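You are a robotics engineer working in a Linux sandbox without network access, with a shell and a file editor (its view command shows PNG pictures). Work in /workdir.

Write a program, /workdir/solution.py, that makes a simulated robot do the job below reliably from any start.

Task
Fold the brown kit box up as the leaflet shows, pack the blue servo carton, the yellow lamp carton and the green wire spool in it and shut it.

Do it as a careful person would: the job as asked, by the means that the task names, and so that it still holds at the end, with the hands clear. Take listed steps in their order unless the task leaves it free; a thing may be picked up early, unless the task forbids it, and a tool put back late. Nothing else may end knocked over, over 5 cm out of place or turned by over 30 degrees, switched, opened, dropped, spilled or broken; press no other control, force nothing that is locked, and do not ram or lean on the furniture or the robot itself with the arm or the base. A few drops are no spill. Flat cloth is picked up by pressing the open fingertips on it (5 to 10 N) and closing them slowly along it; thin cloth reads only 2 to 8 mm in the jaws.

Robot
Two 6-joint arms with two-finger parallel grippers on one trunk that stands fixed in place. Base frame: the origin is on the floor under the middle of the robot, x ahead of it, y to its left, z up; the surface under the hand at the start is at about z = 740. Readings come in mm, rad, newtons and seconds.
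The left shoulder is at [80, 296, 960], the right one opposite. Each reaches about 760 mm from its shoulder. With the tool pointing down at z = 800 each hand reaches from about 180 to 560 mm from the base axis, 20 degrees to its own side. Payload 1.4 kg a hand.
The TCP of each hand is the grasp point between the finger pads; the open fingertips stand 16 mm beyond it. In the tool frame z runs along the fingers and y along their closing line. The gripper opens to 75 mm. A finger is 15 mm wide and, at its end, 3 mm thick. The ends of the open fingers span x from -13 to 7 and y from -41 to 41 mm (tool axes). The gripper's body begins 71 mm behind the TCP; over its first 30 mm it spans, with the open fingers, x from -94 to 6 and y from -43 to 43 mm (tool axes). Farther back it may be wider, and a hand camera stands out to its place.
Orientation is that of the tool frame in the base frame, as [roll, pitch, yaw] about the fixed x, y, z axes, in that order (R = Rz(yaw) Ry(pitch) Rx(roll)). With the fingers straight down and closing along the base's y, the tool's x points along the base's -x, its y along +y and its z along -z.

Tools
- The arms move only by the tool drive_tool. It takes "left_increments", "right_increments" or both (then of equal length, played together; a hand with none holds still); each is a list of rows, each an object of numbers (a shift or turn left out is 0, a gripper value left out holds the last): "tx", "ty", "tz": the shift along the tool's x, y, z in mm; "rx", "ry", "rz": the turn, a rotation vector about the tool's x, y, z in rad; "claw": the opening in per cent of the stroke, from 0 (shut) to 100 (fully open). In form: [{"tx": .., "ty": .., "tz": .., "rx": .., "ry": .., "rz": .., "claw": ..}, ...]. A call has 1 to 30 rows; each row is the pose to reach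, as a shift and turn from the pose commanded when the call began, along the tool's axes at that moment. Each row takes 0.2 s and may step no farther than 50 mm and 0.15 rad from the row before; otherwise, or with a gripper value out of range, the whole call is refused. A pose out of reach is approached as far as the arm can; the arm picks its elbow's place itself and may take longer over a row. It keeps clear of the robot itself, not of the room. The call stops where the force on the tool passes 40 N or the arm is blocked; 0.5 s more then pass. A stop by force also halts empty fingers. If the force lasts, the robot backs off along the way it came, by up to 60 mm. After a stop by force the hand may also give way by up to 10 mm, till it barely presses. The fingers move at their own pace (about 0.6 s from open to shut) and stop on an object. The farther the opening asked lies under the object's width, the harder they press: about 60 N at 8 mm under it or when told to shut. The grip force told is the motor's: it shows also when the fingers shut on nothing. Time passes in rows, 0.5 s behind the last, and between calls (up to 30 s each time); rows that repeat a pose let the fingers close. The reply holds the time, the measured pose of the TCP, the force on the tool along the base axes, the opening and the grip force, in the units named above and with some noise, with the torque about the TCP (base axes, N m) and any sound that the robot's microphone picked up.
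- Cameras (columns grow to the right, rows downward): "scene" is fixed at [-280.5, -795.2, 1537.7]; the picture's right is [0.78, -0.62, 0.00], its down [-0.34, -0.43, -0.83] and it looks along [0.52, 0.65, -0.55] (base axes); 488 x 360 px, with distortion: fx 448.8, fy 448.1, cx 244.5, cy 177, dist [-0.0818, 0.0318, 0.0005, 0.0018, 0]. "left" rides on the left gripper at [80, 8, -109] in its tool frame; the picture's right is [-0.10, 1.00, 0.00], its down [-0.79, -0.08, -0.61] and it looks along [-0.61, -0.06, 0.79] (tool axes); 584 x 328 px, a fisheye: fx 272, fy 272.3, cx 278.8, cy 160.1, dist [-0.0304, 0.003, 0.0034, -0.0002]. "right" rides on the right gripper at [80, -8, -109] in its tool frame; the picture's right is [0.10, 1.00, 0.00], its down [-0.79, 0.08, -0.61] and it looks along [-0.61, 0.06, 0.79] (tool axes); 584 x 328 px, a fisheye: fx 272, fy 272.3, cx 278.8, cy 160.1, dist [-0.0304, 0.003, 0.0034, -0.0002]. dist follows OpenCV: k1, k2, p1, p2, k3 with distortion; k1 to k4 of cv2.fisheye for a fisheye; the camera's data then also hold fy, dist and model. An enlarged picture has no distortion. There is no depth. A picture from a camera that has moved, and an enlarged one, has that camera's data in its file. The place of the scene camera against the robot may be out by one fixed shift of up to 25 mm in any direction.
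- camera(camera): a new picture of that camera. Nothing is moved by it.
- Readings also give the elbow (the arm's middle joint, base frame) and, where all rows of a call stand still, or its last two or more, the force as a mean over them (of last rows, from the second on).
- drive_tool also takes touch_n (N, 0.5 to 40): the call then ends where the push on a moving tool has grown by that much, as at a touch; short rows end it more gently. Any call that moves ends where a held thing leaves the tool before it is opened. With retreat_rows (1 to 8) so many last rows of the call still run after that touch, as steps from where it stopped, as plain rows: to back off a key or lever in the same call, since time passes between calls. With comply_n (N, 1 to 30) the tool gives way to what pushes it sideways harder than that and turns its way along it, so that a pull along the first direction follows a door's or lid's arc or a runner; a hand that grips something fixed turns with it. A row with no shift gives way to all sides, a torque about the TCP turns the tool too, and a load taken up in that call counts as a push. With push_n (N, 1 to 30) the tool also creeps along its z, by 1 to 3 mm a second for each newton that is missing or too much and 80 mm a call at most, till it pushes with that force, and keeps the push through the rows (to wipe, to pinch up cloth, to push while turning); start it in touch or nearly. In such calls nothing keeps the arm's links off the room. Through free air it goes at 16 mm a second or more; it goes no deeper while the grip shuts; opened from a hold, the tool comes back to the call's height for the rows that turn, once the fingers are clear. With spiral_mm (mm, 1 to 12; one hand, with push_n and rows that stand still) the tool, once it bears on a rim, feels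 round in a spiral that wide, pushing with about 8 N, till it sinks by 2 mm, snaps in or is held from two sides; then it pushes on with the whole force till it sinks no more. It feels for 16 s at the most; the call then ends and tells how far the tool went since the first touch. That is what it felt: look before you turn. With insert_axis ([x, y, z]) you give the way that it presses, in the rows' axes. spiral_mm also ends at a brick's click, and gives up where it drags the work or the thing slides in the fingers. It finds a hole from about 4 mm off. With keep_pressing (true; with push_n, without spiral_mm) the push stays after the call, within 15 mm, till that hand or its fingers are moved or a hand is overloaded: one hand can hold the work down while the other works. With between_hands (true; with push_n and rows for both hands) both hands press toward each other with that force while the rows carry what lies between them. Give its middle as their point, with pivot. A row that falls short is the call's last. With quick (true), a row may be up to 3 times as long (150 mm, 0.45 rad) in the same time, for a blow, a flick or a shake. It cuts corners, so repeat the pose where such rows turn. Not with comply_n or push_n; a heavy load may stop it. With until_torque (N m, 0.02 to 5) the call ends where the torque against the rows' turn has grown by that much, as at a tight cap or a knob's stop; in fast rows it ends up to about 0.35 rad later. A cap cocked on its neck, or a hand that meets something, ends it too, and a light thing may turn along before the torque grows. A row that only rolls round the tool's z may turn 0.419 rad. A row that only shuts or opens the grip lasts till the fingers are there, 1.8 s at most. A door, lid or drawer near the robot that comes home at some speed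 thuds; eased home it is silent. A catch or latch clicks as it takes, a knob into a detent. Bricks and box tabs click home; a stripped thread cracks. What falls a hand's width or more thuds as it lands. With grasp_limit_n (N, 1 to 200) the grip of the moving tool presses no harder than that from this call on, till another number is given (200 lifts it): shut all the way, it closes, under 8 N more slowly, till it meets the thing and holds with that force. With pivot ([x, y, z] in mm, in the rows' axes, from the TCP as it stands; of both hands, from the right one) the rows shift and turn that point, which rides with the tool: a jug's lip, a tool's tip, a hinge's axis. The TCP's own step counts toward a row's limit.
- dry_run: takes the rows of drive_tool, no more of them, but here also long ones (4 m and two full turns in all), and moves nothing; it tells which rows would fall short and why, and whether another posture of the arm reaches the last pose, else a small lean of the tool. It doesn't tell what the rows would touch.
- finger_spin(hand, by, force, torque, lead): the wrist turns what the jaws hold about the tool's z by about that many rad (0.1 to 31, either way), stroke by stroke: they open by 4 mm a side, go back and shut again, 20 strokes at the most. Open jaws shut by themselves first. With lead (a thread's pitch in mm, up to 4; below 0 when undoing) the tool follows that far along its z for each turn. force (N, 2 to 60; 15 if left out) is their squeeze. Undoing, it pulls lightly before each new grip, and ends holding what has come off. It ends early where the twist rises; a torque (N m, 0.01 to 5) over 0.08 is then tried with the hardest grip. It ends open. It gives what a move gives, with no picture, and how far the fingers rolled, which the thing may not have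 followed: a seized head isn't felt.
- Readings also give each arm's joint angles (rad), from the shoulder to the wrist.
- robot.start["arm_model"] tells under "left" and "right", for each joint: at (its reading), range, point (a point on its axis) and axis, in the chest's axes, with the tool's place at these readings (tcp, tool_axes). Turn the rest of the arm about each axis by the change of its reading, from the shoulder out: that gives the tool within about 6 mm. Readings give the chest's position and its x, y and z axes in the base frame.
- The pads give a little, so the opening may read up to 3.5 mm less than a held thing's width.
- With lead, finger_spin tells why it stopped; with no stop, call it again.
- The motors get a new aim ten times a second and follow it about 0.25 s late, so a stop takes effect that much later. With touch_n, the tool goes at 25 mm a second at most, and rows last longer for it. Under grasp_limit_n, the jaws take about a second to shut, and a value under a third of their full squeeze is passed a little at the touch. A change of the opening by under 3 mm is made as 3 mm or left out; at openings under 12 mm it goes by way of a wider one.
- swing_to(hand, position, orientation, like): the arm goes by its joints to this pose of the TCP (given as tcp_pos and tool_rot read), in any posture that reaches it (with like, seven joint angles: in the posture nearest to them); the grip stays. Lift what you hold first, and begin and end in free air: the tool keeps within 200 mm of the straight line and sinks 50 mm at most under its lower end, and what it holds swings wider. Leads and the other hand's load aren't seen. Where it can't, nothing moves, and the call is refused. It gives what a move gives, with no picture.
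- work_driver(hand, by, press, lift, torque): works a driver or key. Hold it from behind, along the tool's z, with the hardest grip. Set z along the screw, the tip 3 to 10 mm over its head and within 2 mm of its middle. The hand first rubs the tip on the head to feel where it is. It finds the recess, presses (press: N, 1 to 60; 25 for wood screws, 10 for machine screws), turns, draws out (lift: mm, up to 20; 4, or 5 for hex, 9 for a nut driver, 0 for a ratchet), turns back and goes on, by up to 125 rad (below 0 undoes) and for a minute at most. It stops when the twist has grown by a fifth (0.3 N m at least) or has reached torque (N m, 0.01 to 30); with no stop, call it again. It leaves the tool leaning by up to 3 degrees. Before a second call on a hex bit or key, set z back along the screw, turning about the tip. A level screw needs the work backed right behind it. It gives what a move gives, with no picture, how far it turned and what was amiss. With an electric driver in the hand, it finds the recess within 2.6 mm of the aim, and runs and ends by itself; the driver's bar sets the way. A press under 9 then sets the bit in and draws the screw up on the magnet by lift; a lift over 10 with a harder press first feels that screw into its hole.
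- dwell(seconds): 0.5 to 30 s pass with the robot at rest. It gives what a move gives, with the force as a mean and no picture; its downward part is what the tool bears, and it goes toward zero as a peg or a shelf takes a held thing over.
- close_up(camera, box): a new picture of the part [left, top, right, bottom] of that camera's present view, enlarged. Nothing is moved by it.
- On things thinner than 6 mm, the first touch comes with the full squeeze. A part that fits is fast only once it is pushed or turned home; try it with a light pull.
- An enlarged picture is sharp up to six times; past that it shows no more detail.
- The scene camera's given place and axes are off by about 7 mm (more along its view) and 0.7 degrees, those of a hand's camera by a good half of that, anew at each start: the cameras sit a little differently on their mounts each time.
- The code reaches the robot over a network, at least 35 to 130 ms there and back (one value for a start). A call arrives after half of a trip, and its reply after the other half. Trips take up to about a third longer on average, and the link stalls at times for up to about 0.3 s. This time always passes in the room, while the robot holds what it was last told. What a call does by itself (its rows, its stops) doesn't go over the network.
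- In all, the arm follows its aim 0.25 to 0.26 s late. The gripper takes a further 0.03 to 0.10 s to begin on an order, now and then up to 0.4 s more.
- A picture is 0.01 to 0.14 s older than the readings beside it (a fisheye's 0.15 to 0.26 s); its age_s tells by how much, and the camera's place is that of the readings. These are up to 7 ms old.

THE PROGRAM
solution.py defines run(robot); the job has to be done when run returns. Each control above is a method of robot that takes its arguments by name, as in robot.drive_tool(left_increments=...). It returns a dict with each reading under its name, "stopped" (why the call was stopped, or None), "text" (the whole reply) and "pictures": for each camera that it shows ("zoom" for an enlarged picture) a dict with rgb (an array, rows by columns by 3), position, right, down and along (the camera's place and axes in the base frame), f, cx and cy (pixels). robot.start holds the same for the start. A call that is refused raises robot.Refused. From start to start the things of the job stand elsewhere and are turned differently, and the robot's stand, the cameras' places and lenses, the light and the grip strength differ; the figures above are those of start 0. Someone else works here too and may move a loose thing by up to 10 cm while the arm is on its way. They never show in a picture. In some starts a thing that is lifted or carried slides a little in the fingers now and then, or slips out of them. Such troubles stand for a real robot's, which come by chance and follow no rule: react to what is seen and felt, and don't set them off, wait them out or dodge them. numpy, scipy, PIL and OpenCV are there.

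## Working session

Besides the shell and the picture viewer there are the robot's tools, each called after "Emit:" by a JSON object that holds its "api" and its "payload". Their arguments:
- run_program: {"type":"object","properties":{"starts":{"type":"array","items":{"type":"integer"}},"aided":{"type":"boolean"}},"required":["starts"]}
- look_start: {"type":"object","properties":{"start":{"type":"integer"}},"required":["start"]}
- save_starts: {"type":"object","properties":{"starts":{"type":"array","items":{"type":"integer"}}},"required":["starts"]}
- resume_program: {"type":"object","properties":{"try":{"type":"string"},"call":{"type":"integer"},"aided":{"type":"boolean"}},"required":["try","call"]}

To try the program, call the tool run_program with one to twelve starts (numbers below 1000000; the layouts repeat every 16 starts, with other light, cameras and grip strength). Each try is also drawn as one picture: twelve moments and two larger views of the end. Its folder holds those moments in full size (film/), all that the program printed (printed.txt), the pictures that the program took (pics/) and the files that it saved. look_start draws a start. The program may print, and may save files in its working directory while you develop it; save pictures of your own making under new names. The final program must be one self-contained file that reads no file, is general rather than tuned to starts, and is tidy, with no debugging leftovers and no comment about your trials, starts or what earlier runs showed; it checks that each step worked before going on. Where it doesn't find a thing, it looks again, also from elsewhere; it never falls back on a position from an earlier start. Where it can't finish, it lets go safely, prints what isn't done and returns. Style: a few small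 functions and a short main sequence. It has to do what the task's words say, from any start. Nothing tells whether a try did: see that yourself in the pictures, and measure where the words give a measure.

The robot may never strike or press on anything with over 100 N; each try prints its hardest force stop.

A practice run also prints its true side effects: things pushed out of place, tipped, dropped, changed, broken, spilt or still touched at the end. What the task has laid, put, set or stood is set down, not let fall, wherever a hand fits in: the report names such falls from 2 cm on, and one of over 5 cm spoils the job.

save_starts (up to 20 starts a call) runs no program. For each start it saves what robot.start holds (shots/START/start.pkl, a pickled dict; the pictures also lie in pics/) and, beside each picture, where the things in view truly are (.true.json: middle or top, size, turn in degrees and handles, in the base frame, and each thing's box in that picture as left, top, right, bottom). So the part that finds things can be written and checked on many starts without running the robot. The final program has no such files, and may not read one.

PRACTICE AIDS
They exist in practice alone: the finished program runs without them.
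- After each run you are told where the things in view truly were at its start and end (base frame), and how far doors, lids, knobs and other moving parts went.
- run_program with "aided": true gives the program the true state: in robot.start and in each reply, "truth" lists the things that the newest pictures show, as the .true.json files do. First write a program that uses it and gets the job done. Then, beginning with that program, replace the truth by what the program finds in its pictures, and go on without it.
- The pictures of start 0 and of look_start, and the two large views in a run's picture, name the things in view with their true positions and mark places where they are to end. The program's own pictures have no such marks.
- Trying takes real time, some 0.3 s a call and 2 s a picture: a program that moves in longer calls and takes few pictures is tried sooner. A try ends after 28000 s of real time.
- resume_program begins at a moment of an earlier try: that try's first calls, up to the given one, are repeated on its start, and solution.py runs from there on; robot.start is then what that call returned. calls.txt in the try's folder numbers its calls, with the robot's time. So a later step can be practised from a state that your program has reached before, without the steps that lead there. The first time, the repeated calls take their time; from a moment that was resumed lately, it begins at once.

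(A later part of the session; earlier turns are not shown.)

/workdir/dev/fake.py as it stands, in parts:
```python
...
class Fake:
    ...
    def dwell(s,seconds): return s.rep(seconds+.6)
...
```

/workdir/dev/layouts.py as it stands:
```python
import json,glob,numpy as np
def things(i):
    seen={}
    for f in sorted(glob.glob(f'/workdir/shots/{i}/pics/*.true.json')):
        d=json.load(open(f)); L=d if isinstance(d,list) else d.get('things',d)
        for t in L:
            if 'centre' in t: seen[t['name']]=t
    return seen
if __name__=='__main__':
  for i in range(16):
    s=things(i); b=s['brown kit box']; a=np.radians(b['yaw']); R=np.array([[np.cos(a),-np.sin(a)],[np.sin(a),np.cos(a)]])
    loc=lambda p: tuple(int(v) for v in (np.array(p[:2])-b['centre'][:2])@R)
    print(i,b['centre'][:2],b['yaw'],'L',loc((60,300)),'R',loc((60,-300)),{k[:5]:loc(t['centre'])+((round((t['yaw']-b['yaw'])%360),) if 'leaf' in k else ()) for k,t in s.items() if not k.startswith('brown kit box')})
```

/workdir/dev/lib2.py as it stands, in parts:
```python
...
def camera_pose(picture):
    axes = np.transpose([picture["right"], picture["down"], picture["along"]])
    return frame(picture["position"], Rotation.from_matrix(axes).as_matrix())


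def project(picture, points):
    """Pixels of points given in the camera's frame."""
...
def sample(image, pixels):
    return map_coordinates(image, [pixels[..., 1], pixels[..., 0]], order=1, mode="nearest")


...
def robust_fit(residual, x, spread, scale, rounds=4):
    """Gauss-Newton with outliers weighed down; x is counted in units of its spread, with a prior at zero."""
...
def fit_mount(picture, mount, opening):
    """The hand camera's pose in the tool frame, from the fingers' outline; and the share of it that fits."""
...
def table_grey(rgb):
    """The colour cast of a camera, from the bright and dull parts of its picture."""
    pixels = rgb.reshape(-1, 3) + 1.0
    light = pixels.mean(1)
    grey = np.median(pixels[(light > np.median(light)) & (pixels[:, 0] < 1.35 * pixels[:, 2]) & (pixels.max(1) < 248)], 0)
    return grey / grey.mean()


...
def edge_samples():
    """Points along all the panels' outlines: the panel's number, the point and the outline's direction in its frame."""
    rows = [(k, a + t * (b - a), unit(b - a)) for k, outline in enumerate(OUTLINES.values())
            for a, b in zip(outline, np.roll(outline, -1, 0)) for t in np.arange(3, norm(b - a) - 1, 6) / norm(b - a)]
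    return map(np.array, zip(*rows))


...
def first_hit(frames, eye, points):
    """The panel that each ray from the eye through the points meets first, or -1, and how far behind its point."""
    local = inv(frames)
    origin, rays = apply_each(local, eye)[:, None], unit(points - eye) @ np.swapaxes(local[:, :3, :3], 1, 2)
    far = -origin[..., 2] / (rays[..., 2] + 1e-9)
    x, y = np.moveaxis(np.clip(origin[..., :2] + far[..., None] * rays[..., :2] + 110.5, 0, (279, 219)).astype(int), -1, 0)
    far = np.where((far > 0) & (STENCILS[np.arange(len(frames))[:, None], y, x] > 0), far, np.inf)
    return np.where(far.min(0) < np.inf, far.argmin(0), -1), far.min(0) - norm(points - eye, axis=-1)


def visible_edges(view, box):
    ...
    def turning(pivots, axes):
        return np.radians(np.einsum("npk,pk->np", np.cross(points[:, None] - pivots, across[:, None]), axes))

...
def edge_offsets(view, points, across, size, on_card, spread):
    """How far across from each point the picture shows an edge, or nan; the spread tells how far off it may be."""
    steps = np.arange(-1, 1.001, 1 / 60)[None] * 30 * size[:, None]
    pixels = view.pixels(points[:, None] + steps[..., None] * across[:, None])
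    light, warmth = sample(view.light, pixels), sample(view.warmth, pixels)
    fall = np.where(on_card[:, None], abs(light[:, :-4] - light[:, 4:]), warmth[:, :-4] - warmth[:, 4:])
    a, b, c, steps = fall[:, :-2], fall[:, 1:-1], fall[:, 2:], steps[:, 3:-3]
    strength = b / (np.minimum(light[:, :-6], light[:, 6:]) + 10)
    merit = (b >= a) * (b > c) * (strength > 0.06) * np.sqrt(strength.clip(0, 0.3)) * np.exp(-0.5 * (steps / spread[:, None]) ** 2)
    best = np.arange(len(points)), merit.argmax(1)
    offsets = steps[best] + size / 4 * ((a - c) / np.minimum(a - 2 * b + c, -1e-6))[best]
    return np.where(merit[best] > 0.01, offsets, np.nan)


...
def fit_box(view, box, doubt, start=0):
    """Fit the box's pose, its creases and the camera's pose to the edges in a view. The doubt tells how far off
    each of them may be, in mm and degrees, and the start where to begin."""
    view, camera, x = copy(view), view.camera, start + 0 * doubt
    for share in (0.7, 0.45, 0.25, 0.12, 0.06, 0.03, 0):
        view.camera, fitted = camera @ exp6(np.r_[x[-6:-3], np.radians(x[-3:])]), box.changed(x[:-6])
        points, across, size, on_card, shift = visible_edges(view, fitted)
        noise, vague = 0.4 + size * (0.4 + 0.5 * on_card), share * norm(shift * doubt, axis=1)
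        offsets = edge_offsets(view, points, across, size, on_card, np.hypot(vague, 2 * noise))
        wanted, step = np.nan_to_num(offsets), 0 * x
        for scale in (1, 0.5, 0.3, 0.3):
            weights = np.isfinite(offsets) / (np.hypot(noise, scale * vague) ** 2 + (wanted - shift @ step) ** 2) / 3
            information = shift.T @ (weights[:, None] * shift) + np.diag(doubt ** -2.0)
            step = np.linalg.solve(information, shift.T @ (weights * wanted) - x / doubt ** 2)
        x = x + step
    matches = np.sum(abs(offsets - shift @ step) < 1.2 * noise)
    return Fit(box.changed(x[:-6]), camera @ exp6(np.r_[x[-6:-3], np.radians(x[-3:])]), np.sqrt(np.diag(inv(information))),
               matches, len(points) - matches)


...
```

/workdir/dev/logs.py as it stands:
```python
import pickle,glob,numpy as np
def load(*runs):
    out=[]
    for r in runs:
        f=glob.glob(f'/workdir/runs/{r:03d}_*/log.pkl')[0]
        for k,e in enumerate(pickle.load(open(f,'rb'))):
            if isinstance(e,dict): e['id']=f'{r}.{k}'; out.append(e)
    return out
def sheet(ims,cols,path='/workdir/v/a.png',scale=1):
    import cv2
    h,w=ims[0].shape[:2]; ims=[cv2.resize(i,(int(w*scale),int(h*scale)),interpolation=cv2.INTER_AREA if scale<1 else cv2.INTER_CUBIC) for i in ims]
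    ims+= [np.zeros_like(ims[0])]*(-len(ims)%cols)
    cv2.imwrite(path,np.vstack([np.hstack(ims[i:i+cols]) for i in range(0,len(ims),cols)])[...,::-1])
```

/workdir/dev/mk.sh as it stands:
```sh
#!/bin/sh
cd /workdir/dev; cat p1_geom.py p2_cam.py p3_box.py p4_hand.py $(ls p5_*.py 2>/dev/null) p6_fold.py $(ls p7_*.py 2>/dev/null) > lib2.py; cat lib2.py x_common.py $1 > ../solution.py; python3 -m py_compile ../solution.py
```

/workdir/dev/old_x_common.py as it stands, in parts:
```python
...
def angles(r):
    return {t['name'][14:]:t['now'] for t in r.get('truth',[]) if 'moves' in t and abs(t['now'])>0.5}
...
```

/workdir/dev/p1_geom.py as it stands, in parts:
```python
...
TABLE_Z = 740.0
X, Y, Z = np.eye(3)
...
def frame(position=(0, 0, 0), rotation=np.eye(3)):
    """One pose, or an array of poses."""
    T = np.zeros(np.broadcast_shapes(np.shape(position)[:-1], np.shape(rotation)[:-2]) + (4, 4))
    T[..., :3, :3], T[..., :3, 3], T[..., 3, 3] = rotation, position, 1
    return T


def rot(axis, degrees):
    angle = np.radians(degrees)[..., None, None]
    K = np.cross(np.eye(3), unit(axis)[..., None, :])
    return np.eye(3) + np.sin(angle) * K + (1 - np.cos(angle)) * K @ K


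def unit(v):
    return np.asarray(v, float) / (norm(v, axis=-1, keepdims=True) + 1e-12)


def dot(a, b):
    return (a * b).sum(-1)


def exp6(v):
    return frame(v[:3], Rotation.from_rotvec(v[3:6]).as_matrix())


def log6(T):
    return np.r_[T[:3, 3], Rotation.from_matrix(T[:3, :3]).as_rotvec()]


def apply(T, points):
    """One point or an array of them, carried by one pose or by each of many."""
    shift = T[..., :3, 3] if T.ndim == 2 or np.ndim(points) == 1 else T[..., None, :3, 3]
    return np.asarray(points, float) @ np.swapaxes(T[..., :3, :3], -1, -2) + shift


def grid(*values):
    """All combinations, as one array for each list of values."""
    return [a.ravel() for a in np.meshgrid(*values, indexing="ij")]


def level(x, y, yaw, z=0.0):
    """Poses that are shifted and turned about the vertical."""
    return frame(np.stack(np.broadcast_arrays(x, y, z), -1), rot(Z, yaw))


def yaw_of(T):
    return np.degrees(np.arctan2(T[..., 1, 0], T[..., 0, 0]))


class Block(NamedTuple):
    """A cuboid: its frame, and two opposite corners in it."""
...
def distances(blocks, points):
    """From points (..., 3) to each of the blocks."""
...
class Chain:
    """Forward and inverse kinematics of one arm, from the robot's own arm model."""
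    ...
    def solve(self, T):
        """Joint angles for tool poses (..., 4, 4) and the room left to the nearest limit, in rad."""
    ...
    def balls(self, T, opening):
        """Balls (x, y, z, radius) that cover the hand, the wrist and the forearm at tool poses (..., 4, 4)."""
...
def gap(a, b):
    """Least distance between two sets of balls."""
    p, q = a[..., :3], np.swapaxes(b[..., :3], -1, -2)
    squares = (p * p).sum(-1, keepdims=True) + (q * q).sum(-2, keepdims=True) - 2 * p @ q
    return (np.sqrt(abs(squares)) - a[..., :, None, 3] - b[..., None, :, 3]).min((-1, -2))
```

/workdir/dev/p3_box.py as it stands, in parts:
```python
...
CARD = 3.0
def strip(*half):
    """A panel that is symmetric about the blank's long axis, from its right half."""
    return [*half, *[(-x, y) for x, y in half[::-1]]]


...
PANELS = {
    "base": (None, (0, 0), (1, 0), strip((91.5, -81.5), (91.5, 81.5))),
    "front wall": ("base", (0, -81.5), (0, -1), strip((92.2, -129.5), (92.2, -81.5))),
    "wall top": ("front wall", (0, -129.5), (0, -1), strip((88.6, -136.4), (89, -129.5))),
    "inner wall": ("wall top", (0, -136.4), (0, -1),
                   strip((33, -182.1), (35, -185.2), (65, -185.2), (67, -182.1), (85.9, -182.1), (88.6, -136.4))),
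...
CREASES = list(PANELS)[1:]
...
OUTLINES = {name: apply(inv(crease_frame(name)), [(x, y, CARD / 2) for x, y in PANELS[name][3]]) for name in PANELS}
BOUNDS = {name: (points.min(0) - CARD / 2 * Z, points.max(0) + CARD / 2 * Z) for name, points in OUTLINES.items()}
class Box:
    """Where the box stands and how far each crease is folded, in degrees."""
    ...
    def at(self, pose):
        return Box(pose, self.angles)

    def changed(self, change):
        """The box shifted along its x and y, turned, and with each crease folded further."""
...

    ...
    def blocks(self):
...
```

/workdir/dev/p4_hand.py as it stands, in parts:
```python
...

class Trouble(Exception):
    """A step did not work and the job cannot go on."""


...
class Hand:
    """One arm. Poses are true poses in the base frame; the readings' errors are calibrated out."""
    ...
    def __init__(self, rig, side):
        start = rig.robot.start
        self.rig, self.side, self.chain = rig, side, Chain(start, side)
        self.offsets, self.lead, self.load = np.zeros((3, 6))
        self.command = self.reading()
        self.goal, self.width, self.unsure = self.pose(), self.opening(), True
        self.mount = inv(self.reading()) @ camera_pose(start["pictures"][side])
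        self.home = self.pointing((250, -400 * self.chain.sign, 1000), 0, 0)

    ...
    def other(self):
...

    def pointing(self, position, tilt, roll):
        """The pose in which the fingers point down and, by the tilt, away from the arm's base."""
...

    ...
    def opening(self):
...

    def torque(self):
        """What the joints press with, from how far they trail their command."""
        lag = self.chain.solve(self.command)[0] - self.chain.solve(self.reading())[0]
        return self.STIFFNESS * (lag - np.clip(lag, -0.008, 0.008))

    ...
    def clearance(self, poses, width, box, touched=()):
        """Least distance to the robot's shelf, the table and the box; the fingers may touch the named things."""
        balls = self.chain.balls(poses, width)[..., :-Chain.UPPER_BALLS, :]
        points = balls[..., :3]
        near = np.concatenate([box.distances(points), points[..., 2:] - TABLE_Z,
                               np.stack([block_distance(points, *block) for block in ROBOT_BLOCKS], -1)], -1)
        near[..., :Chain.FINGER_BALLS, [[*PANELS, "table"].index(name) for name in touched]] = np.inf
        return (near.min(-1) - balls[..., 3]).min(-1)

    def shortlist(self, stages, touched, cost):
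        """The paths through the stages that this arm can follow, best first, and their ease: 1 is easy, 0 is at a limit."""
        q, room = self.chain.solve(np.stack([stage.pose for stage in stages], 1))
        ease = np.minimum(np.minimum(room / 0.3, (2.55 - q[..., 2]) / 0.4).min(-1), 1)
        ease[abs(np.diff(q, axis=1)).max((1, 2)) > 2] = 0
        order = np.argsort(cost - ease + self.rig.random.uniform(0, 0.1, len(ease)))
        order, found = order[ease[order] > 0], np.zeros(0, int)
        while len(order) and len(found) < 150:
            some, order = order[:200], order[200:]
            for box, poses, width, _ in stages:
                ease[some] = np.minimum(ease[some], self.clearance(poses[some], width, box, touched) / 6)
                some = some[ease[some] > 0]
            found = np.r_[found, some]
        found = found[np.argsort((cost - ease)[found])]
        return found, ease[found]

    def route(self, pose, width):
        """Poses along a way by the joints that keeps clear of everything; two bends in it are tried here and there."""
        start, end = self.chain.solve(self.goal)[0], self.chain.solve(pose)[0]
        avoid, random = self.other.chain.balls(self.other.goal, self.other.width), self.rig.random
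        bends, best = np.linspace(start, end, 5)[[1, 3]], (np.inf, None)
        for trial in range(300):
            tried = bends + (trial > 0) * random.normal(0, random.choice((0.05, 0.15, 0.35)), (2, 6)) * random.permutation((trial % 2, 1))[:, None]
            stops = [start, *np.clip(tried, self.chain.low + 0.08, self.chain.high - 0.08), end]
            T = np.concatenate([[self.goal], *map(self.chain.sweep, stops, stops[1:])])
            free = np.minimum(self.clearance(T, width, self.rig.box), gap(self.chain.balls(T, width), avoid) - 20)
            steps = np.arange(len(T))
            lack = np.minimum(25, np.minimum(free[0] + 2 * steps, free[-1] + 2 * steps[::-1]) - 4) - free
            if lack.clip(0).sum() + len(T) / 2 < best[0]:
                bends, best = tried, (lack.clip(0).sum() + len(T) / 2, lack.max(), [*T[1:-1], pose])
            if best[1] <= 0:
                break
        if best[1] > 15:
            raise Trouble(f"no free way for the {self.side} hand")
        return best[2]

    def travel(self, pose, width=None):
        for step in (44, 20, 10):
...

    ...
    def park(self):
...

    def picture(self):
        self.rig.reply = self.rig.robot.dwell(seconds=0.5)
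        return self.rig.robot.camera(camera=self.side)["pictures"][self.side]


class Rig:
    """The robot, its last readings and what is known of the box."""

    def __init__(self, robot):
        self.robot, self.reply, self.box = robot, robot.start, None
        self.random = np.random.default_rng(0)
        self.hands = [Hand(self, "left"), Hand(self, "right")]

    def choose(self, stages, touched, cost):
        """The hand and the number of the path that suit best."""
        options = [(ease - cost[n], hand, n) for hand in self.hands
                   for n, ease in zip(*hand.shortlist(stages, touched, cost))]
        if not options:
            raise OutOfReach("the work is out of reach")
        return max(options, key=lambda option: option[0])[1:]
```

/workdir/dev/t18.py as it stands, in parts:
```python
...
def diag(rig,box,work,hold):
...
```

```bash
cd /workdir/dev; cat > p5_see.py <<'E'


# ---------------------------------------------------------------- views

def table_grey(rgb):
    """The colour cast of a camera, from the bright and dull parts of its picture."""
    pixels = rgb.reshape(-1, 3) + 1.0
    light = pixels.mean(1)
    grey = np.median(pixels[(light > np.median(light)) & (pixels[:, 0] < 1.35 * pixels[:, 2]) & (pixels.max(1) < 248)], 0)
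    return grey / grey.mean()


class Sight:
    """A camera at a pose, and the part of its picture that the balls of the arms leave clear."""

    def __init__(self, picture, camera, arms):
        self.picture, self.camera = picture, camera
        self.clear = np.pad(np.ones(np.subtract(picture["rgb"].shape[:2], 8), np.uint8), 4)
        centres, radii = apply(inv(camera), arms[:, :3]), arms[:, 3]
        for centre, pixel, radius in zip(centres, project(picture, centres), radii):
            if norm(centre) > radius + 25 and unit(centre)[2] > 0.15:
                cv2.circle(self.clear, pixel.round().astype(int).tolist(), int(1.1 * picture["f"] * np.arcsin(radius / norm(centre))), 0, -1)

    def pixels(self, points):
        return project(self.picture, apply(inv(self.camera), points))

    def read(self, image, points):
        """The image's values at points in the room; zero where these do not show."""
        local = apply(inv(self.camera), points)
        x, y = np.moveaxis(np.clip(project(self.picture, local) + 0.5, 0, np.subtract(image.shape[::-1], 1)).astype(int), -1, 0)
        return image[y, x] * self.clear[y, x] * (local[..., 2] > 0.5 * norm(local, axis=-1))

    def shows(self, points):
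        return self.read(self.clear, points) > 0


class View(Sight):
    """A picture, sorted by colours."""

    def __init__(self, picture, camera, arms, grey):
        super().__init__(picture, camera, arms)
        red, green, blue = cv2.split(cv2.GaussianBlur((picture["rgb"] / grey).astype(np.float32), (0, 0), 0.7) + 3)
        self.light, self.warmth = (red + green + blue) / 3, red - blue
        warm, lush, lit = np.log(red / blue), np.log(green / red), self.light > 22
        self.colours = {"brown": lit & (warm > 0.17) & (lush < -0.24 * warm) & (lush > -0.55 * warm),
                        "yellow": lit & (warm > 0.6) & (lush > -0.24 * warm) & (lush < 0),
                        "blue": lit & (warm < -0.4) & (blue > 1.1 * green),
                        "green": lit & (lush > 0.33) & (green > 1.08 * blue),
                        "white": (self.light > 0.5 * np.percentile(self.light, 88)) & (abs(warm) < 0.17) & (lush < 0.07)}
        self.card = cv2.GaussianBlur(self.colours["brown"] - 1.0 * self.colours["white"], (0, 0), 1.5)


def search(rig, score, around, spread, count):
    """The pose on the table that scores best, by trials spread about a pose and then ever closer round the best ones."""
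    x = rig.random.uniform(-1, 1, (count, 3)) * spread
    for share in 1.5 / count ** (1 / 3) * 0.55 ** np.arange(7):
        best = x[np.argsort(-score(around @ level(*x.T)))[:30]]
        x = np.vstack([best, *(best + rig.random.normal(0, share, (15, 30, 3)) * spread)])
    return around @ level(*best[0])


def locate(rig, views, points, weights, around, spread):
    """Where a thing stands whose points of weight 1 are brown and those of weight -1 white; None if it does not show."""
    def score(poses):
        return sum(view.read(view.card, apply(poses, points)) for view in views) @ weights

    pose = search(rig, score, around, spread, int(np.clip(np.prod(spread) / 2000, 1000, 1.2e6 / len(points))))
    seen = sum(view.shows(apply(pose, points)) for view in views) @ abs(weights)
    return pose if seen > 0.2 * abs(weights).sum() and score(pose) > 0.45 * seen else None


# ---------------------------------------------------------------- seeing the box

def edge_samples():
    """Points along all the panels' outlines: the panel's number, the point and the outline's direction in its frame."""
    rows = [(k, a + t * (b - a), unit(b - a)) for k, outline in enumerate(OUTLINES.values())
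            for a, b in zip(outline, np.roll(outline, -1, 0)) for t in np.arange(3, norm(b - a) - 1, 6) / norm(b - a)]
    return map(np.array, zip(*rows))


def hangs_on(panel, crease):
    return panel is not None and (panel == crease or hangs_on(PANELS[panel][0], crease))


EDGE_PANEL, EDGE_POINT, EDGE_WAY = edge_samples()
HANGS_ON = np.array([[hangs_on(panel, crease) for crease in CREASES] for panel in PANELS])
STENCILS = np.array([cv2.fillPoly(np.zeros((220, 280), np.uint8), [(outline[:, :2] + 110).round().astype(int)], 1)
                     for outline in OUTLINES.values()])
POSE_DOUBT, CAMERA_DOUBT = (3.0, 3.0, 1.0), (1.0, 1.0, 1.0, 0.3, 0.3, 0.3)


def surface(box, step):
    """Points spread over all the box's panels, in its own frame."""
    points = []
    for name, stencil in zip(PANELS, STENCILS):
        y, x = step * np.array(np.nonzero(stencil[5::step, 5::step])) - 105
        points.append(apply(inv(box.pose) @ box.frame(name), np.c_[x, y, 0 * x]))
    return np.vstack(points)


def locate_box(rig, views, box, spread):
    points = surface(box, 21)
    return locate(rig, views, points, np.ones(len(points)), box.pose, spread)


def first_hit(frames, eye, points):
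    """The panel that each ray from the eye through the points meets first, or -1, and how far behind its point."""
    local = inv(frames)
    origin, rays = apply(local, eye)[:, None], unit(points - eye) @ np.swapaxes(local[:, :3, :3], 1, 2)
    far = -origin[..., 2] / (rays[..., 2] + 1e-9)
    x, y = np.moveaxis(np.clip(origin[..., :2] + far[..., None] * rays[..., :2] + 110.5, 0, (279, 219)).astype(int), -1, 0)
    far = np.where((far > 0) & (STENCILS[np.arange(len(frames))[:, None], y, x] > 0), far, np.inf)
    return np.where(far.min(0) < np.inf, far.argmin(0), -1), far.min(0) - norm(points - eye, axis=-1)


def visible_edges(sight, box):
    """The box's edges that show: points, directions across them, a pixel's size there, whether card lies behind,
    and how far they shift with the box's pose, its creases and the camera's pose."""
    frames, eye = np.array([box.frame(name) for name in PANELS]), sight.camera[:3, 3]
    own = frames[EDGE_PANEL]
    points, along = ((own[:, :3, :3] @ v[..., None])[..., 0] for v in (EDGE_POINT, EDGE_WAY))
    normal, ray = own[:, :3, 2], points + own[:, :3, 3] - eye
    outward = np.cross(along, normal)
    points = eye + ray - CARD / 2 * normal * np.sign(dot(normal, ray) * dot(outward, ray))[:, None]
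    across, size = unit(np.cross(along, ray)), norm(ray, axis=1) / sight.picture["f"]
    across *= np.sign(dot(across, outward))[:, None]
    inner, _ = first_hit(frames, eye, points - across * (2.5 * size + CARD / 2 * abs(dot(across, normal)))[:, None])
    outer, behind = first_hit(frames, eye, points + across * (2.5 * size + 1)[:, None])
    contrast = (outer < 0) | (abs(dot(normal, frames[outer, :3, 2])) < 0.85) & (behind > -10)
    seen = (inner == EDGE_PANEL) & contrast & sight.shows(points) & (abs(dot(along, unit(ray))) < 0.93)
    points, across = points[seen], across[seen]

    def turning(pivots, axes):
        return np.radians(np.einsum("npk,pk->np", np.cross(points[:, None] - pivots, across[:, None]), axes))

    shift = np.c_[across @ box.pose[:3, :2], turning(box.pose[None, :3, 3], Z[None]),
                  turning(frames[1:, :3, 3], -frames[1:, :3, 1]) * HANGS_ON[EDGE_PANEL[seen]],
                  -across @ sight.camera[:3, :3], -turning(eye[None], sight.camera[:3, :3].T)]
    return points, across, size[seen], outer[seen] >= 0, shift


def edge_noise(size, on_card):
    return 0.4 + size * (0.4 + 0.5 * on_card)


def edge_offsets(view, points, across, size, on_card, spread):
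    """How far across from each point the picture shows an edge, or nan; the spread tells how far off it may be."""
    steps = np.arange(-30, 30.1, 0.5) * size[:, None]
    pixels = view.pixels(points[:, None] + steps[..., None] * across[:, None])
    light, warmth = sample(view.light, pixels), sample(view.warmth, pixels)
    fall = np.where(on_card[:, None], abs(light[:, :-4] - light[:, 4:]), warmth[:, :-4] - warmth[:, 4:])
    a, b, c, steps = fall[:, :-2], fall[:, 1:-1], fall[:, 2:], steps[:, 3:-3]
    strength = b / (np.minimum(light[:, :-6], light[:, 6:]) + 10)
    merit = (b >= a) * (b > c) * (strength > 0.06) * np.sqrt(strength.clip(0, 0.3)) * np.exp(-0.5 * (steps / spread[:, None]) ** 2)
    best = np.arange(len(points)), merit.argmax(1)
    offsets = steps[best] + size / 4 * ((a - c) / np.minimum(a - 2 * b + c, -1e-6))[best]
    return np.where(merit[best] > 0.01, offsets, np.nan)


class Fit(NamedTuple):
    """A box fitted to a picture, with the camera's pose, the doubt left in each crease, and how many edge points match and miss."""
    box: Box
    camera: np.ndarray
    doubt: dict
    matches: int
    misses: int

    @property
    def merit(self):
        return self.matches - 0.6 * self.misses

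    @property
    def good(self):
        return self.matches > max(40, 1.2 * self.misses)


def fit_box(view, box, doubt, start=0):
    """Fit the box's pose, its creases and the camera's pose to the edges in a view. The doubt tells how far off
    each of them may be, in mm and degrees, and the start where to begin."""
    view, camera, x = copy(view), view.camera, start + 0 * doubt
    for share in (0.7, 0.45, 0.25, 0.12, 0.06, 0.03, 0):
        view.camera, fitted = camera @ exp6(np.r_[x[-6:-3], np.radians(x[-3:])]), box.changed(x[:-6])
        points, across, size, on_card, shift = visible_edges(view, fitted)
        noise, vague = edge_noise(size, on_card), share * norm(shift * doubt, axis=1)
        offsets = edge_offsets(view, points, across, size, on_card, np.hypot(vague, 2 * noise))
        wanted, step = np.nan_to_num(offsets), 0 * x
        for scale in (1, 0.5, 0.3, 0.3):
            weights = np.isfinite(offsets) / (np.hypot(noise, scale * vague) ** 2 + (wanted - shift @ step) ** 2) / 3
            information = shift.T @ (weights[:, None] * shift) + np.diag(doubt ** -2.0)
            step = np.linalg.solve(information, shift.T @ (weights * wanted) - x / doubt ** 2)
        x = x + step
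    matches = np.sum(abs(offsets - shift @ step) < 1.2 * noise)
    return Fit(box.changed(x[:-6]), camera @ exp6(np.r_[x[-6:-3], np.radians(x[-3:])]),
               dict(zip(CREASES, np.sqrt(np.diag(inv(information)))[3:])), matches, len(points) - matches)


def doubts(rig, pose=POSE_DOUBT):
    return np.r_[pose, [max(rig.doubt[name], 1.0) for name in CREASES], CAMERA_DOUBT]


def best_fit(view, box, doubt):
    """Fit the box, with fresh starts on either side for each crease that may be far off."""
    best = fit_box(view, box, doubt)
    for k in np.flatnonzero(doubt[3:-6] > 7):
        for off in (-1.8, -0.9, 0.9, 1.8):
            start = np.r_[0, 0, 0, [best.box.angles[name] - box.angles[name] for name in CREASES], [0] * 6]
            start[3 + k] = off * doubt[3 + k]
            best = max(best, fit_box(view, box, doubt, start), key=lambda fit: fit.merit - 3 * (fit is not best))
    return best


def observe(hand):
    """Look from where the hand is and correct what is known of the box; True if the view showed it well."""
    rig, view = hand.rig, hand.view()
    fit = best_fit(view, rig.box, doubts(rig))
    pose = locate_box(rig, [view], rig.box, (120, 120, 40)) if fit.misses > 0.5 * fit.matches else None
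    if pose is not None:
        moved = best_fit(view, rig.box.at(pose), doubts(rig, (8, 8, 3)))
        fit = moved if moved.good and moved.merit > fit.merit + 25 else fit
    log_view(hand, view, fit)
    if fit.good:
        rig.box, rig.doubt = fit.box, fit.doubt
    return fit.good


def viewpoints(hand, targets, near, far, margin):
    """Free poses from which the hand's camera looks at one of the targets, and their joint angles."""
    random, count = hand.rig.random, 1200
    targets = random.choice(targets, count)
    turns = rot(random.normal(size=(count, 3)), random.uniform(0, 35, count)) @ hand.pointing(targets, *random.uniform((-15, -120), (55, 120), (count, 2)).T)[:, :3, :3]
    poses = frame(targets, turns) @ frame(-apply(hand.mount, np.outer(random.uniform(near, far, count), (0, -0.28, 0.96))))
    q, room = hand.chain.solve(poses)
    poses = poses[(room > 0.15) & (q[:, 2] < 2.4)]
    poses = poses[np.minimum(hand.clearance(poses, hand.width, hand.rig.box), gap(hand.chain.balls(poses, hand.width), hand.other.balls()) - 25) > margin]
    return poses, hand.chain.solve(poses)[0]


def inspect(hand, *names):
    """Look at the box from the best places until its pose and the named creases are known well."""
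    rig, chosen = hand.rig, [0, 1, 2, *(3 + CREASES.index(name) for name in names)]

    def doubt_left(pose):
        _, _, size, on_card, shift = visible_edges(hand.sight(pose), rig.box)
        shift = shift / (edge_noise(size, on_card) * (2 + on_card))[:, None]
        return np.diag(inv(shift.T @ shift + np.diag(doubts(rig) ** -2.0)))[chosen].sum() ** 0.5 + 60 / (len(size) + 1)

    for attempt in range(6):
        if attempt:
            hand = hand.other if attempt % 2 == 0 else hand
            hand.other.park()
        targets = [apply(rig.box.frame(name), np.mean(BOUNDS[name], 0)) for name in ("base", *names)]
        poses, q = viewpoints(hand, targets, 190, 340, 25)
        way = abs(q - hand.chain.solve(hand.goal)[0]).max(-1)
        options = [(doubt_left(poses[n]) + 0.4 * way[n], n) for n in np.flatnonzero(way > 0.3 * (attempt > 0))[:50]]
        if options:
            hand.travel(poses[min(options)[1]])
            if observe(hand) and all(rig.doubt[name] < 2.2 + 0.4 * attempt for name in names):
                return
    raise Trouble("the box cannot be made out")
E
cat > p5_survey.py <<'E'


# ---------------------------------------------------------------- surveying the table

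# Points on the leaflet's sheet, across and up from the middle of its foot: its brown drawings, and paper between them.
LEAFLET_LEAN = frame(rotation=rot(X, 62))
DRAWINGS = [(u, v, 0) for u in (-150, -50, 51, 152) for v in (222, 140)] + [(u, 52, 0) for u in (-150, -24, 128)]
PAPER = [(u, v, 0) for u in (-150, -100, -50, 0, 50, 100, 150) for v in (182, 97)] + [(u, 52, 0) for u in (-91, 45, 75, 185)] + [
    (u, v, 0) for u in (-201, 201) for v in (30, 170, 250)] + [(u, 270, 0) for u in (60, 110, 160)]
ITEMS = {"blue servo carton": (60, 42, 22), "yellow lamp carton": (70, 36, 20), "green wire spool": (46, 46, 22)}
CELLS = np.stack([*np.mgrid[100:900:8, -720:720:8], np.full((100, 180), TABLE_Z)], -1)
MIDDLE = level(450, 0, 0, TABLE_Z)


def seek(rig, name, find, views):
    """What a function finds in the views; where it finds nothing, the hands look again from other places high up."""
    for hand in rig.hands * 5:
        found = find(views)
        if found is not None:
            return found
        poses, _ = viewpoints(hand, apply(MIDDLE, rig.random.uniform((-150, -350, 0), (200, 350, 0), (1, 3))), 330, 520, 40)
        poses = poses[poses[:, 2, 3] > (900 if "leaflet" in rig.things else 1030)]
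        if len(poses):
            hand.travel(poses[0])
            views.append(hand.view())
    raise Trouble(f"the {name} is nowhere to be seen")


def find_leaflet(rig, views, around, spread):
    points, weights = apply(LEAFLET_LEAN, DRAWINGS + PAPER), np.r_[[1.0] * len(DRAWINGS), [-len(DRAWINGS) / len(PAPER)] * len(PAPER)]
    pose = seek(rig, "leaflet", lambda views: locate(rig, views, points, weights, around, spread), views)
    rig.things["leaflet"] = Block(pose @ LEAFLET_LEAN, (-213, 0, -100), (213, 300, 3))
    return pose


def item_points(name):
    """Points round an item's lower and upper rim, in a frame under its middle."""
    length, width, height = ITEMS[name]
    rim = rot(Z, np.arange(0, 360, 15)) @ X if "spool" in name else np.c_[(*grid((-1, 1), (-1, 1)), [0] * 4)]
    return np.vstack([rim * (length / 2, width / 2, 0) + z * Z for z in (0, height)])


def whole_patch(view, colour, point):
    """The pixels of the patch of a colour that lies round a point and is not cut off by an arm or the picture's rim."""
    mask = cv2.morphologyEx(view.colours[colour].astype(np.uint8), cv2.MORPH_CLOSE, np.ones((5, 5), np.uint8))
    _, labels = cv2.connectedComponents(mask)
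    near = view.read(labels, point + np.c_[(*grid(*[np.arange(-30, 31, 3)] * 2), np.zeros(441))])
    patch = labels == np.argmax(np.bincount(near, near > 0))
    if (near > 0).sum() > 25 and view.clear[cv2.dilate(patch.astype(np.uint8), np.ones((5, 5), np.uint8)) > 0].all():
        return np.argwhere(patch & view.colours[colour])[:, ::-1]
    return None


def find_item(rig, name, views, floor=TABLE_Z):
    """An item's pose, from how far its patches of colour reach in all directions; None where the views do not show it."""
    colour, points, cells = name.split()[0], item_points(name), CELLS + 12 * Z
    votes = sum(view.read(view.colours[colour], cells) for view in views) / (sum(view.shows(cells) for view in views) + 0.5)
    spot = cells.reshape(-1, 3)[cv2.blur(votes, (7, 7)).argmax()]
    ways = (rot(Z, np.arange(0, 360, 15)) @ X)[:, :2].T
    patches = [(view, (patch @ ways).max(0)) for view in views for patch in [whole_patch(view, colour, spot)] if patch is not None]
    if not patches:
        return None

    def misfit(poses):
        return np.median([abs((view.pixels(apply(poses, points)) @ ways).max(-2) - reach).mean(-1)
                          * norm(view.camera[:3, 3] - spot) / view.picture["f"] for view, reach in patches], 0)

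    pose = search(rig, lambda poses: -misfit(poses), level(*spot[:2], 0, floor), (30, 30, 90), 1000)
    print('item', name, len(patches), pose[:2, 3], yaw_of(pose).round(), misfit(pose).round(1))
    return pose if misfit(pose) < 4.5 else None


def note_item(rig, name, pose):
    length, width, height = ITEMS[name]
    rig.things[name] = Block(pose, (-length / 2, -width / 2, 0), (length / 2, width / 2, height))


def table_map(views):
    """For each cell of the table's plane, how far it lies inside the part that the views show to be table."""
    votes = sum(view.read(2.0 * np.any(list(view.colours.values()), 0) - 1, CELLS) for view in views)
    table = cv2.morphologyEx((votes > 0).astype(np.uint8), cv2.MORPH_CLOSE, np.ones((7, 7), np.uint8))
    return 8 * cv2.distanceTransform(np.pad(table, 1), cv2.DIST_L2, 5)[1:-1, 1:-1]


def on_table(rig, points):
    """How far inside the table's edge the points lie."""
    return sample(rig.table, (points - CELLS[0, 0])[..., 1::-1] / 8)


def adjust(rig, sightings):
    """Fit the joints' offsets and the blank's pose to the cameras' poses as seen from the blank; gives the misfit in mm."""
    def residual(x):
        for hand, offsets in zip(rig.hands, x[3:].reshape(2, 6)):
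            hand.offsets = offsets
        blank = rig.box.pose @ level(*x[:3])
        return np.r_[np.ravel([log6(inv(hand.pose(reading)) @ blank @ camera @ inv(hand.mount)) * (1, 1, 1, 300, 300, 300)
                               for hand, reading, camera, _ in sightings])]

    spread = np.r_[60, 60, 20, [0.03] * 12]
    x = spread * robust_fit(residual, np.zeros(15), spread, 6.0, 8)[0]
    misfit = np.sqrt(np.mean(residual(x) ** 2))
    rig.box = rig.box.changed(np.r_[x[:3], np.zeros(len(CREASES))])
    for hand in rig.hands:
        hand.goal = hand.pose()
    print('adjust', len(sightings), rig.box.pose[:2, 3], yaw_of(rig.box.pose).round(1), np.degrees(x[3:]), round(misfit, 1))
    return misfit


def far_apart(hand, count):
    """Poses with a wide view of the blank, in postures that differ as much as they can."""
    poses, q = viewpoints(hand, apply(rig_box(hand).pose, surface(rig_box(hand), 40)), 220, 340, 55)
    seen = [visible_edges(hand.sight(pose), rig_box(hand))[0] for pose in poses[:150]]
    wide = np.argsort([-len(points) for points in seen])[:max(count, len(seen) // 2)]
    chosen = list(wide[:1])
    while 0 < len(chosen) < min(count, len(wide)):
        chosen.append(wide[norm(q[wide, None] - q[chosen], axis=-1).min(1).argmax()])
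    return poses[sorted(chosen, key=lambda n: q[n, 5])]


def rig_box(hand):
    return hand.rig.box


def sight_blank(hand):
    """See the blank from several postures; gives for each the arm's reading, the camera's pose from the blank, and the view."""
    rig, sightings, share = hand.rig, [], 0
    hand.other.park()
    for pose in far_apart(hand, 7):
        hand.travel(pose, 75)
        view = hand.view()
        if share < 0.8:
            fingers = rig.robot.close_up(camera=hand.side, box=[170, 90, 380, 300])["pictures"]["zoom"]
            hand.mount, share = max((hand.mount, share), fit_mount(fingers, hand.mount, hand.opening()), key=lambda fit: fit[1])
            print('mount', hand.side, share)
        seen = locate_box(rig, [view], rig.box, (120, 120, 30))
        fit = None if seen is None else fit_box(view, Box(seen), np.r_[[0.01] * 17, 15, 15, 15, 3, 3, 3])
        log_view(hand, view, fit)
        if fit and fit.matches > max(90, 2 * fit.misses):
            sightings.append((hand, hand.reading(), inv(fit.box.pose) @ fit.camera, view))
    return sightings


def calibrate(rig):
    """Learn the readings' errors from views of the flat blank; gives these views."""
    for _ in range(3):
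        sightings = []
        for hand in rig.hands:
            own = sight_blank(hand)
            sightings += own
            if len(own) < 4 or adjust(rig, sightings) > 3:
                break
        else:
            for _, _, camera, view in sightings:
                view.camera = rig.box.pose @ camera
            return [view for *_, view in sightings]
    raise Trouble("the hands cannot be calibrated")


def survey(rig):
    """Find the blank and the leaflet, calibrate the arms, and find the table's edge and the items."""
    picture = rig.robot.start["pictures"]["scene"]
    scene = View(picture, camera_pose(picture), np.vstack([hand.balls() for hand in rig.hands]), table_grey(picture["rgb"]))
    leaflet = find_leaflet(rig, [scene], MIDDLE @ level(100, 0, 0), (450, 650, 180))
    views = [scene, *(hand.view() for hand in rig.hands)]
    rig.box = Box(seek(rig, "box", lambda views: locate_box(rig, views, Box(MIDDLE), (300, 400, 180)), views))
    print('first', leaflet[:2, 3], yaw_of(leaflet).round(), rig.box.pose[:2, 3], yaw_of(rig.box.pose).round())
    views = calibrate(rig)
    leaflet = find_leaflet(rig, views, leaflet, (90, 90, 20))
    print('leaflet', leaflet[:2, 3], yaw_of(leaflet).round())
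    for name in ITEMS:
        note_item(rig, name, seek(rig, name, lambda views: find_item(rig, name, views), views))
    rig.table = table_map(views)
E
python - <<'E'
s=open('p4_hand.py').read()
s=s.replace('''class Trouble(Exception):''','''FURNITURE = {"table": Block(np.eye(4), (-2000, -2000, 0), (2000, 2000, TABLE_Z)),
             "shelf": Block(np.eye(4), (-200, -445, 805), (162, 445, 885)),
             "left post": Block(np.eye(4), (10, 250, 885), (115, 350, 1000)),
             "right post": Block(np.eye(4), (10, -350, 885), (115, -250, 1000))}


class Trouble(Exception):''',1)
s=s.replace('''        self.home = self.pointing(''','''        self.lens = start["pictures"][side]
        self.grey = table_grey(self.lens["rgb"])
        self.home = self.pointing(''')
i=s.index('        balls = self.chain.balls(poses, width)[..., :-Chain'); j=s.index('    def shortlist')
s=s[:i]+'''        balls, blocks = self.chain.balls(poses, width)[..., :-Chain.UPPER_BALLS, :], {**box.blocks(), **self.rig.things}
        near = distances(blocks.values(), balls[..., :3])
        near[..., :Chain.FINGER_BALLS, [name in touched for name in blocks]] = np.inf
        return (near.min(-1) - balls[..., 3]).min(-1)

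'''+s[j:]
s=s.replace("Least distance to the robot's shelf, the table and the box; the fingers may touch the named things.","Least distance to the box and the other things; the fingers may touch the named ones.")
s=s.replace("avoid, random = self.other.chain.balls(self.other.goal, self.other.width), self.rig.random","avoid, random = self.other.balls(), self.rig.random")
s=s.replace('''    def torque(self):''','''    def balls(self, pose=None):
        return self.chain.balls(self.goal if pose is None else pose, self.width)

    def torque(self):''')
s=s.replace('''    def picture(self):
        self.rig.reply = self.rig.robot.dwell(seconds=0.5)
        return self.rig.robot.camera(camera=self.side)["pictures"][self.side]
''','''    def sight(self, pose):
        return Sight(self.lens, pose @ self.mount, np.vstack([self.balls(pose), self.other.balls()]))

    def view(self):
        self.rig.reply = self.rig.robot.dwell(seconds=0.5)
        picture, pose = self.rig.robot.camera(camera=self.side)["pictures"][self.side], self.pose()
        return View(picture, pose @ self.mount, np.vstack([self.balls(pose), self.other.balls()]), self.grey)
''')
s=s.replace('''    """The robot, its last readings and what is known of the box."""''','''    """The robot, its last readings, and what is known of the box, the table and the things on it."""''')
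s=s.replace('''        self.robot, self.reply, self.box = robot, robot.start, None
        self.random = np.random.default_rng(0)
''','''        self.robot, self.reply, self.random = robot, robot.start, np.random.default_rng(0)
        self.box, self.doubt = Box(np.eye(4)), dict.fromkeys(CREASES, 0.0)
        self.things, self.table = dict(FURNITURE), None
''')
open('p4_hand.py','w').write(s)
E
cat > x_common.py <<'E'

import pickle, time, os
np.set_printoptions(precision=1,suppress=True,linewidth=200)
LOG=[]; TRUE={}; TRACE=[]
def truth(rig):
    r=rig.reply
    for t in r.get('truth',[]):
        n=t['name'][14:] or 'base'
        if t['name'].startswith('brown kit box') and n in PANELS:
            if 'moves' in t: TRUE[n]=t['now']
            if n=='base': TRUE['pose']=frame([t['centre'][0],t['centre'][1],740],rot(Z,t['yaw']))
        elif t['name'] in ITEMS and 'centre' in t: TRUE[t['name']]=(t['centre'],t['yaw'],t['tilt'])
    if 'pose' not in TRUE: return rig.box
    b=Box(TRUE['pose'],{k:v for k,v in TRUE.items() if k in PANELS})
    pts=[(apply(inv(b.pose)@b.frame(n),(BOUNDS[n][0]+BOUNDS[n][1])/2),t['centre']) for t in r.get('truth',[]) for n in [t['name'][14:]] if t['name'].startswith('brown kit box') and n in ('lid','lid flap','inner wall','front wall','back wall') and 'centre' in t]
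    num=den=0
    for p,c in pts:
        d=apply(inv(b.pose),c); num+=p[0]*d[1]-p[1]*d[0]; den+=p[:2]@p[:2]
    b.pose=b.pose@frame(rotation=rot(Z,np.degrees(num/(den+100**2))))
    return b
SHORT={''.join(w[0] for w in k.split()):k for k in PANELS}
def show(b): return ' '.join(f'{s}{b.angles[k]:.0f}' for s,k in SHORT.items() if abs(b.angles[k])>2.5)
def where(T): return '(%.0f,%.0f,%.0f)'%(*T[:2,3],yaw_of(T)%360)
def rig_axes(h): return h.rig.box.pose[:3,:3]
def differ(a,b,least=2.5): return ' '.join(f'{s}{a.angles[k]:.0f}' for s,k in SHORT.items() if abs(a.angles[k]-b.angles[k])>least)
def trace(h,tag):
    r=h.rig.reply
    if 'truth' in r: print('     .',tag,f"w{h.opening():.0f}"*(h.opening()>1),(r['stopped'] or '')[:30],differ(truth(h.rig),h.rig.box))
def log_view(hand,view,fit):
    rig=hand.rig; t=truth(rig); pic=dict(view.picture); pic['rgb']=cv2.imencode('.jpg',pic['rgb'],[1,97])[1]
    LOG.append(dict(side=hand.side,pic=pic,pose=hand.pose(),reading=hand.reading(),mount=hand.mount,grey=hand.grey,true=(t.pose,t.angles),prior=(rig.box.pose,rig.box.angles),doubt=dict(rig.doubt),clock=rig.reply['clock'],
        fit=fit and (fit.box.pose,fit.box.angles,fit.camera),balls=[h.chain.balls(h.pose(),h.opening()) for h in rig.hands]))
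    if fit: print(f'    see{len(LOG)-1} {hand.side[0]} t{rig.reply["clock"]:.0f} {fit.matches}/{fit.misses}',where(fit.box.pose),differ(fit.box,rig.box),'| true',where(t.pose),differ(t,fit.box,3.5))
    else: print(f'    see{len(LOG)-1} nothing')
def save_state(rig,name='state.pkl'):
    d={k:v for k,v in rig.__dict__.items() if k not in('robot','hands','box','reply')}; d['things']={k:tuple(v) for k,v in rig.things.items()}
    pickle.dump(([{k:v for k,v in h.__dict__.items() if k not in('rig','chain')} for h in rig.hands],(rig.box.pose,rig.box.angles),[h.chain.__dict__ for h in rig.hands],d,TRUE),open(name,'wb'))
def mark(rig,tag):
    rig.reply=rig.robot.dwell(seconds=.55); save_state(rig,tag+'.pkl'); print('MARK',tag,round(rig.reply['clock'],1),where(rig.box.pose),show(rig.box))
def load_state(robot,path):
    ds,B,cs,d,T=pickle.load(open('/workdir/runs/'+path,'rb')); rig=Rig.__new__(Rig); rig.robot=robot; rig.hands=[]
    rig.reply=robot.dwell(seconds=.5)
    for e,c in zip(ds,cs):
        h=Hand.__new__(Hand); h.__dict__.update(e); h.rig=rig; h.chain=Chain.__new__(Chain); h.chain.__dict__.update(c); rig.hands.append(h)
    rig.__dict__.update(d); TRUE.update(T); rig.box=Box(*B); rig.things={k:Block(*v) for k,v in rig.things.items()}
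    RIG[:]=[rig]; return rig
RIG=[]
def new_rig(robot):
    RIG[:]=[Rig(robot)]; return RIG[0]
def run(robot):
    try: main(Spy(robot))
    except Trouble as e: print('TROUBLE',e)
    finally:
        pickle.dump(LOG,open('log.pkl','wb'))
        if RIG: mark(RIG[0],'end')
class Spy:
    """prints what the robot says beyond its readings"""
    def __init__(s,robot): s.r=robot; s.start=robot.start; s.Refused=robot.Refused
    def __getattr__(s,name):
        f=getattr(s.r,name)
        def g(**k):
            r=f(**k)
            if name in('drive_tool','swing_to'):
                odd=[l for l in r['text'].split('\n') if l.strip() and not l.startswith(('clock','left_','right_','chest','truth','stops so far')) and 'joints allow' not in l]
                if odd: print('  SAYS',r['clock'],' | '.join(odd)[:200])
            return r
        return g
E
cat > x23.py <<'E'
def main(robot):
    rig=new_rig(robot); survey(rig); print({k:v for k,v in TRUE.items() if k in ITEMS})
E
./mk.sh x23.py
cat > an24.py <<'E'
from fake import *
from logs import sheet
globals().update({k:v for k,v in vars(S).items() if not k.startswith('__')})
import layouts
out={}; ims=[]
for i in range(16):
    f=Fake(i); rig=Rig(f); pic=f.start['pictures']['scene']; arms=np.vstack([h.balls() for h in rig.hands]); t=time.time()
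    scene=View(pic,camera_pose(pic),arms,table_grey(pic['rgb']))
    views=[scene]+[View(h.lens,h.pose()@h.mount,arms,h.grey) for h in rig.hands]
    points, weights = apply(LEAFLET_LEAN, DRAWINGS + PAPER), np.r_[[1.0] * len(DRAWINGS), [-len(DRAWINGS) / len(PAPER)] * len(PAPER)]
    L=locate(rig,[scene],points,weights,MIDDLE @ level(100, 0, 0), (450, 650, 180)); B=locate_box(rig, views, Box(MIDDLE), (300, 400, 180))
    b=layouts.things(i)['brown kit box']; T=level(*b['centre'][:2],b['yaw'],740)
    print(i,L is not None and (where(L),where(inv(T)@L),(scene.read(scene.card,apply(L,points))@weights).round(1)),B is not None and where(inv(T)@B),round(time.time()-t,1)); out[i]=L
    im=pic['rgb'].copy(); im[scene.clear==0]//=2
    if L is not None:
        for u,w in zip(scene.pixels(apply(L,points)),weights): cv2.circle(im,tuple(int(a) for a in u),2,(0,255,0) if w>0 else (0,0,255),-1)
    for u in scene.pixels(apply(B,surface(Box(MIDDLE),21))): cv2.circle(im,tuple(int(a) for a in u),1,(255,0,0),-1)
    ims.append(im)
sheet(ims,4,scale=.8)
E
OMP_NUM_THREADS=1 python an24.py
```

```text
0 ('(643,-108,263)', '(-227,20,100)', np.float64(21.3)) (8,11,358) 3.4
1 ('(683,-108,262)', '(-200,37,90)', np.float64(21.6)) (5,7,359) 2.5
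2 ('(641,-111,263)', '(-214,75,65)', np.float64(21.1)) (1,-12,358) 1.4
3 ('(586,-141,262)', '(-184,-13,95)', np.float64(20.9)) (20,2,359) 1.6
4 ('(433,-303,212)', '(-145,-58,113)', np.float64(11.8)) (-1,29,0) 2.8
5 ('(554,-138,264)', '(-203,17,93)', np.float64(20.0)) (-6,7,359) 1.6
6 ('(619,-268,252)', '(-377,114,98)', np.float64(19.1)) (-11,11,3) 1.5
7 ('(666,-118,264)', '(-219,-108,123)', np.float64(20.6)) (9,17,360) 1.8
8 ('(549,-55,269)', '(-194,-48,96)', np.float64(20.9)) (1,9,3) 3.0
9 ('(709,-161,262)', '(-215,171,73)', np.float64(20.5)) (27,5,12) 2.8
10 ('(656,-145,262)', '(-229,-68,115)', np.float64(20.9)) (5,11,353) 2.8
11 ('(653,-100,263)', '(-197,-32,88)', np.float64(20.0)) (2,7,0) 2.6
12 ('(570,-106,270)', '(-212,25,76)', np.float64(20.4)) (6,-4,1) 2.7
13 ('(292,-374,215)', '(-148,149,75)', np.float64(19.4)) (3,3,359) 2.9
14 ('(684,-43,258)', '(-266,56,95)', np.float64(19.1)) (6,20,357) 2.4
15 ('(658,-67,264)', '(-221,-34,116)', np.float64(20.2)) (5,-14,357) 2.7
```

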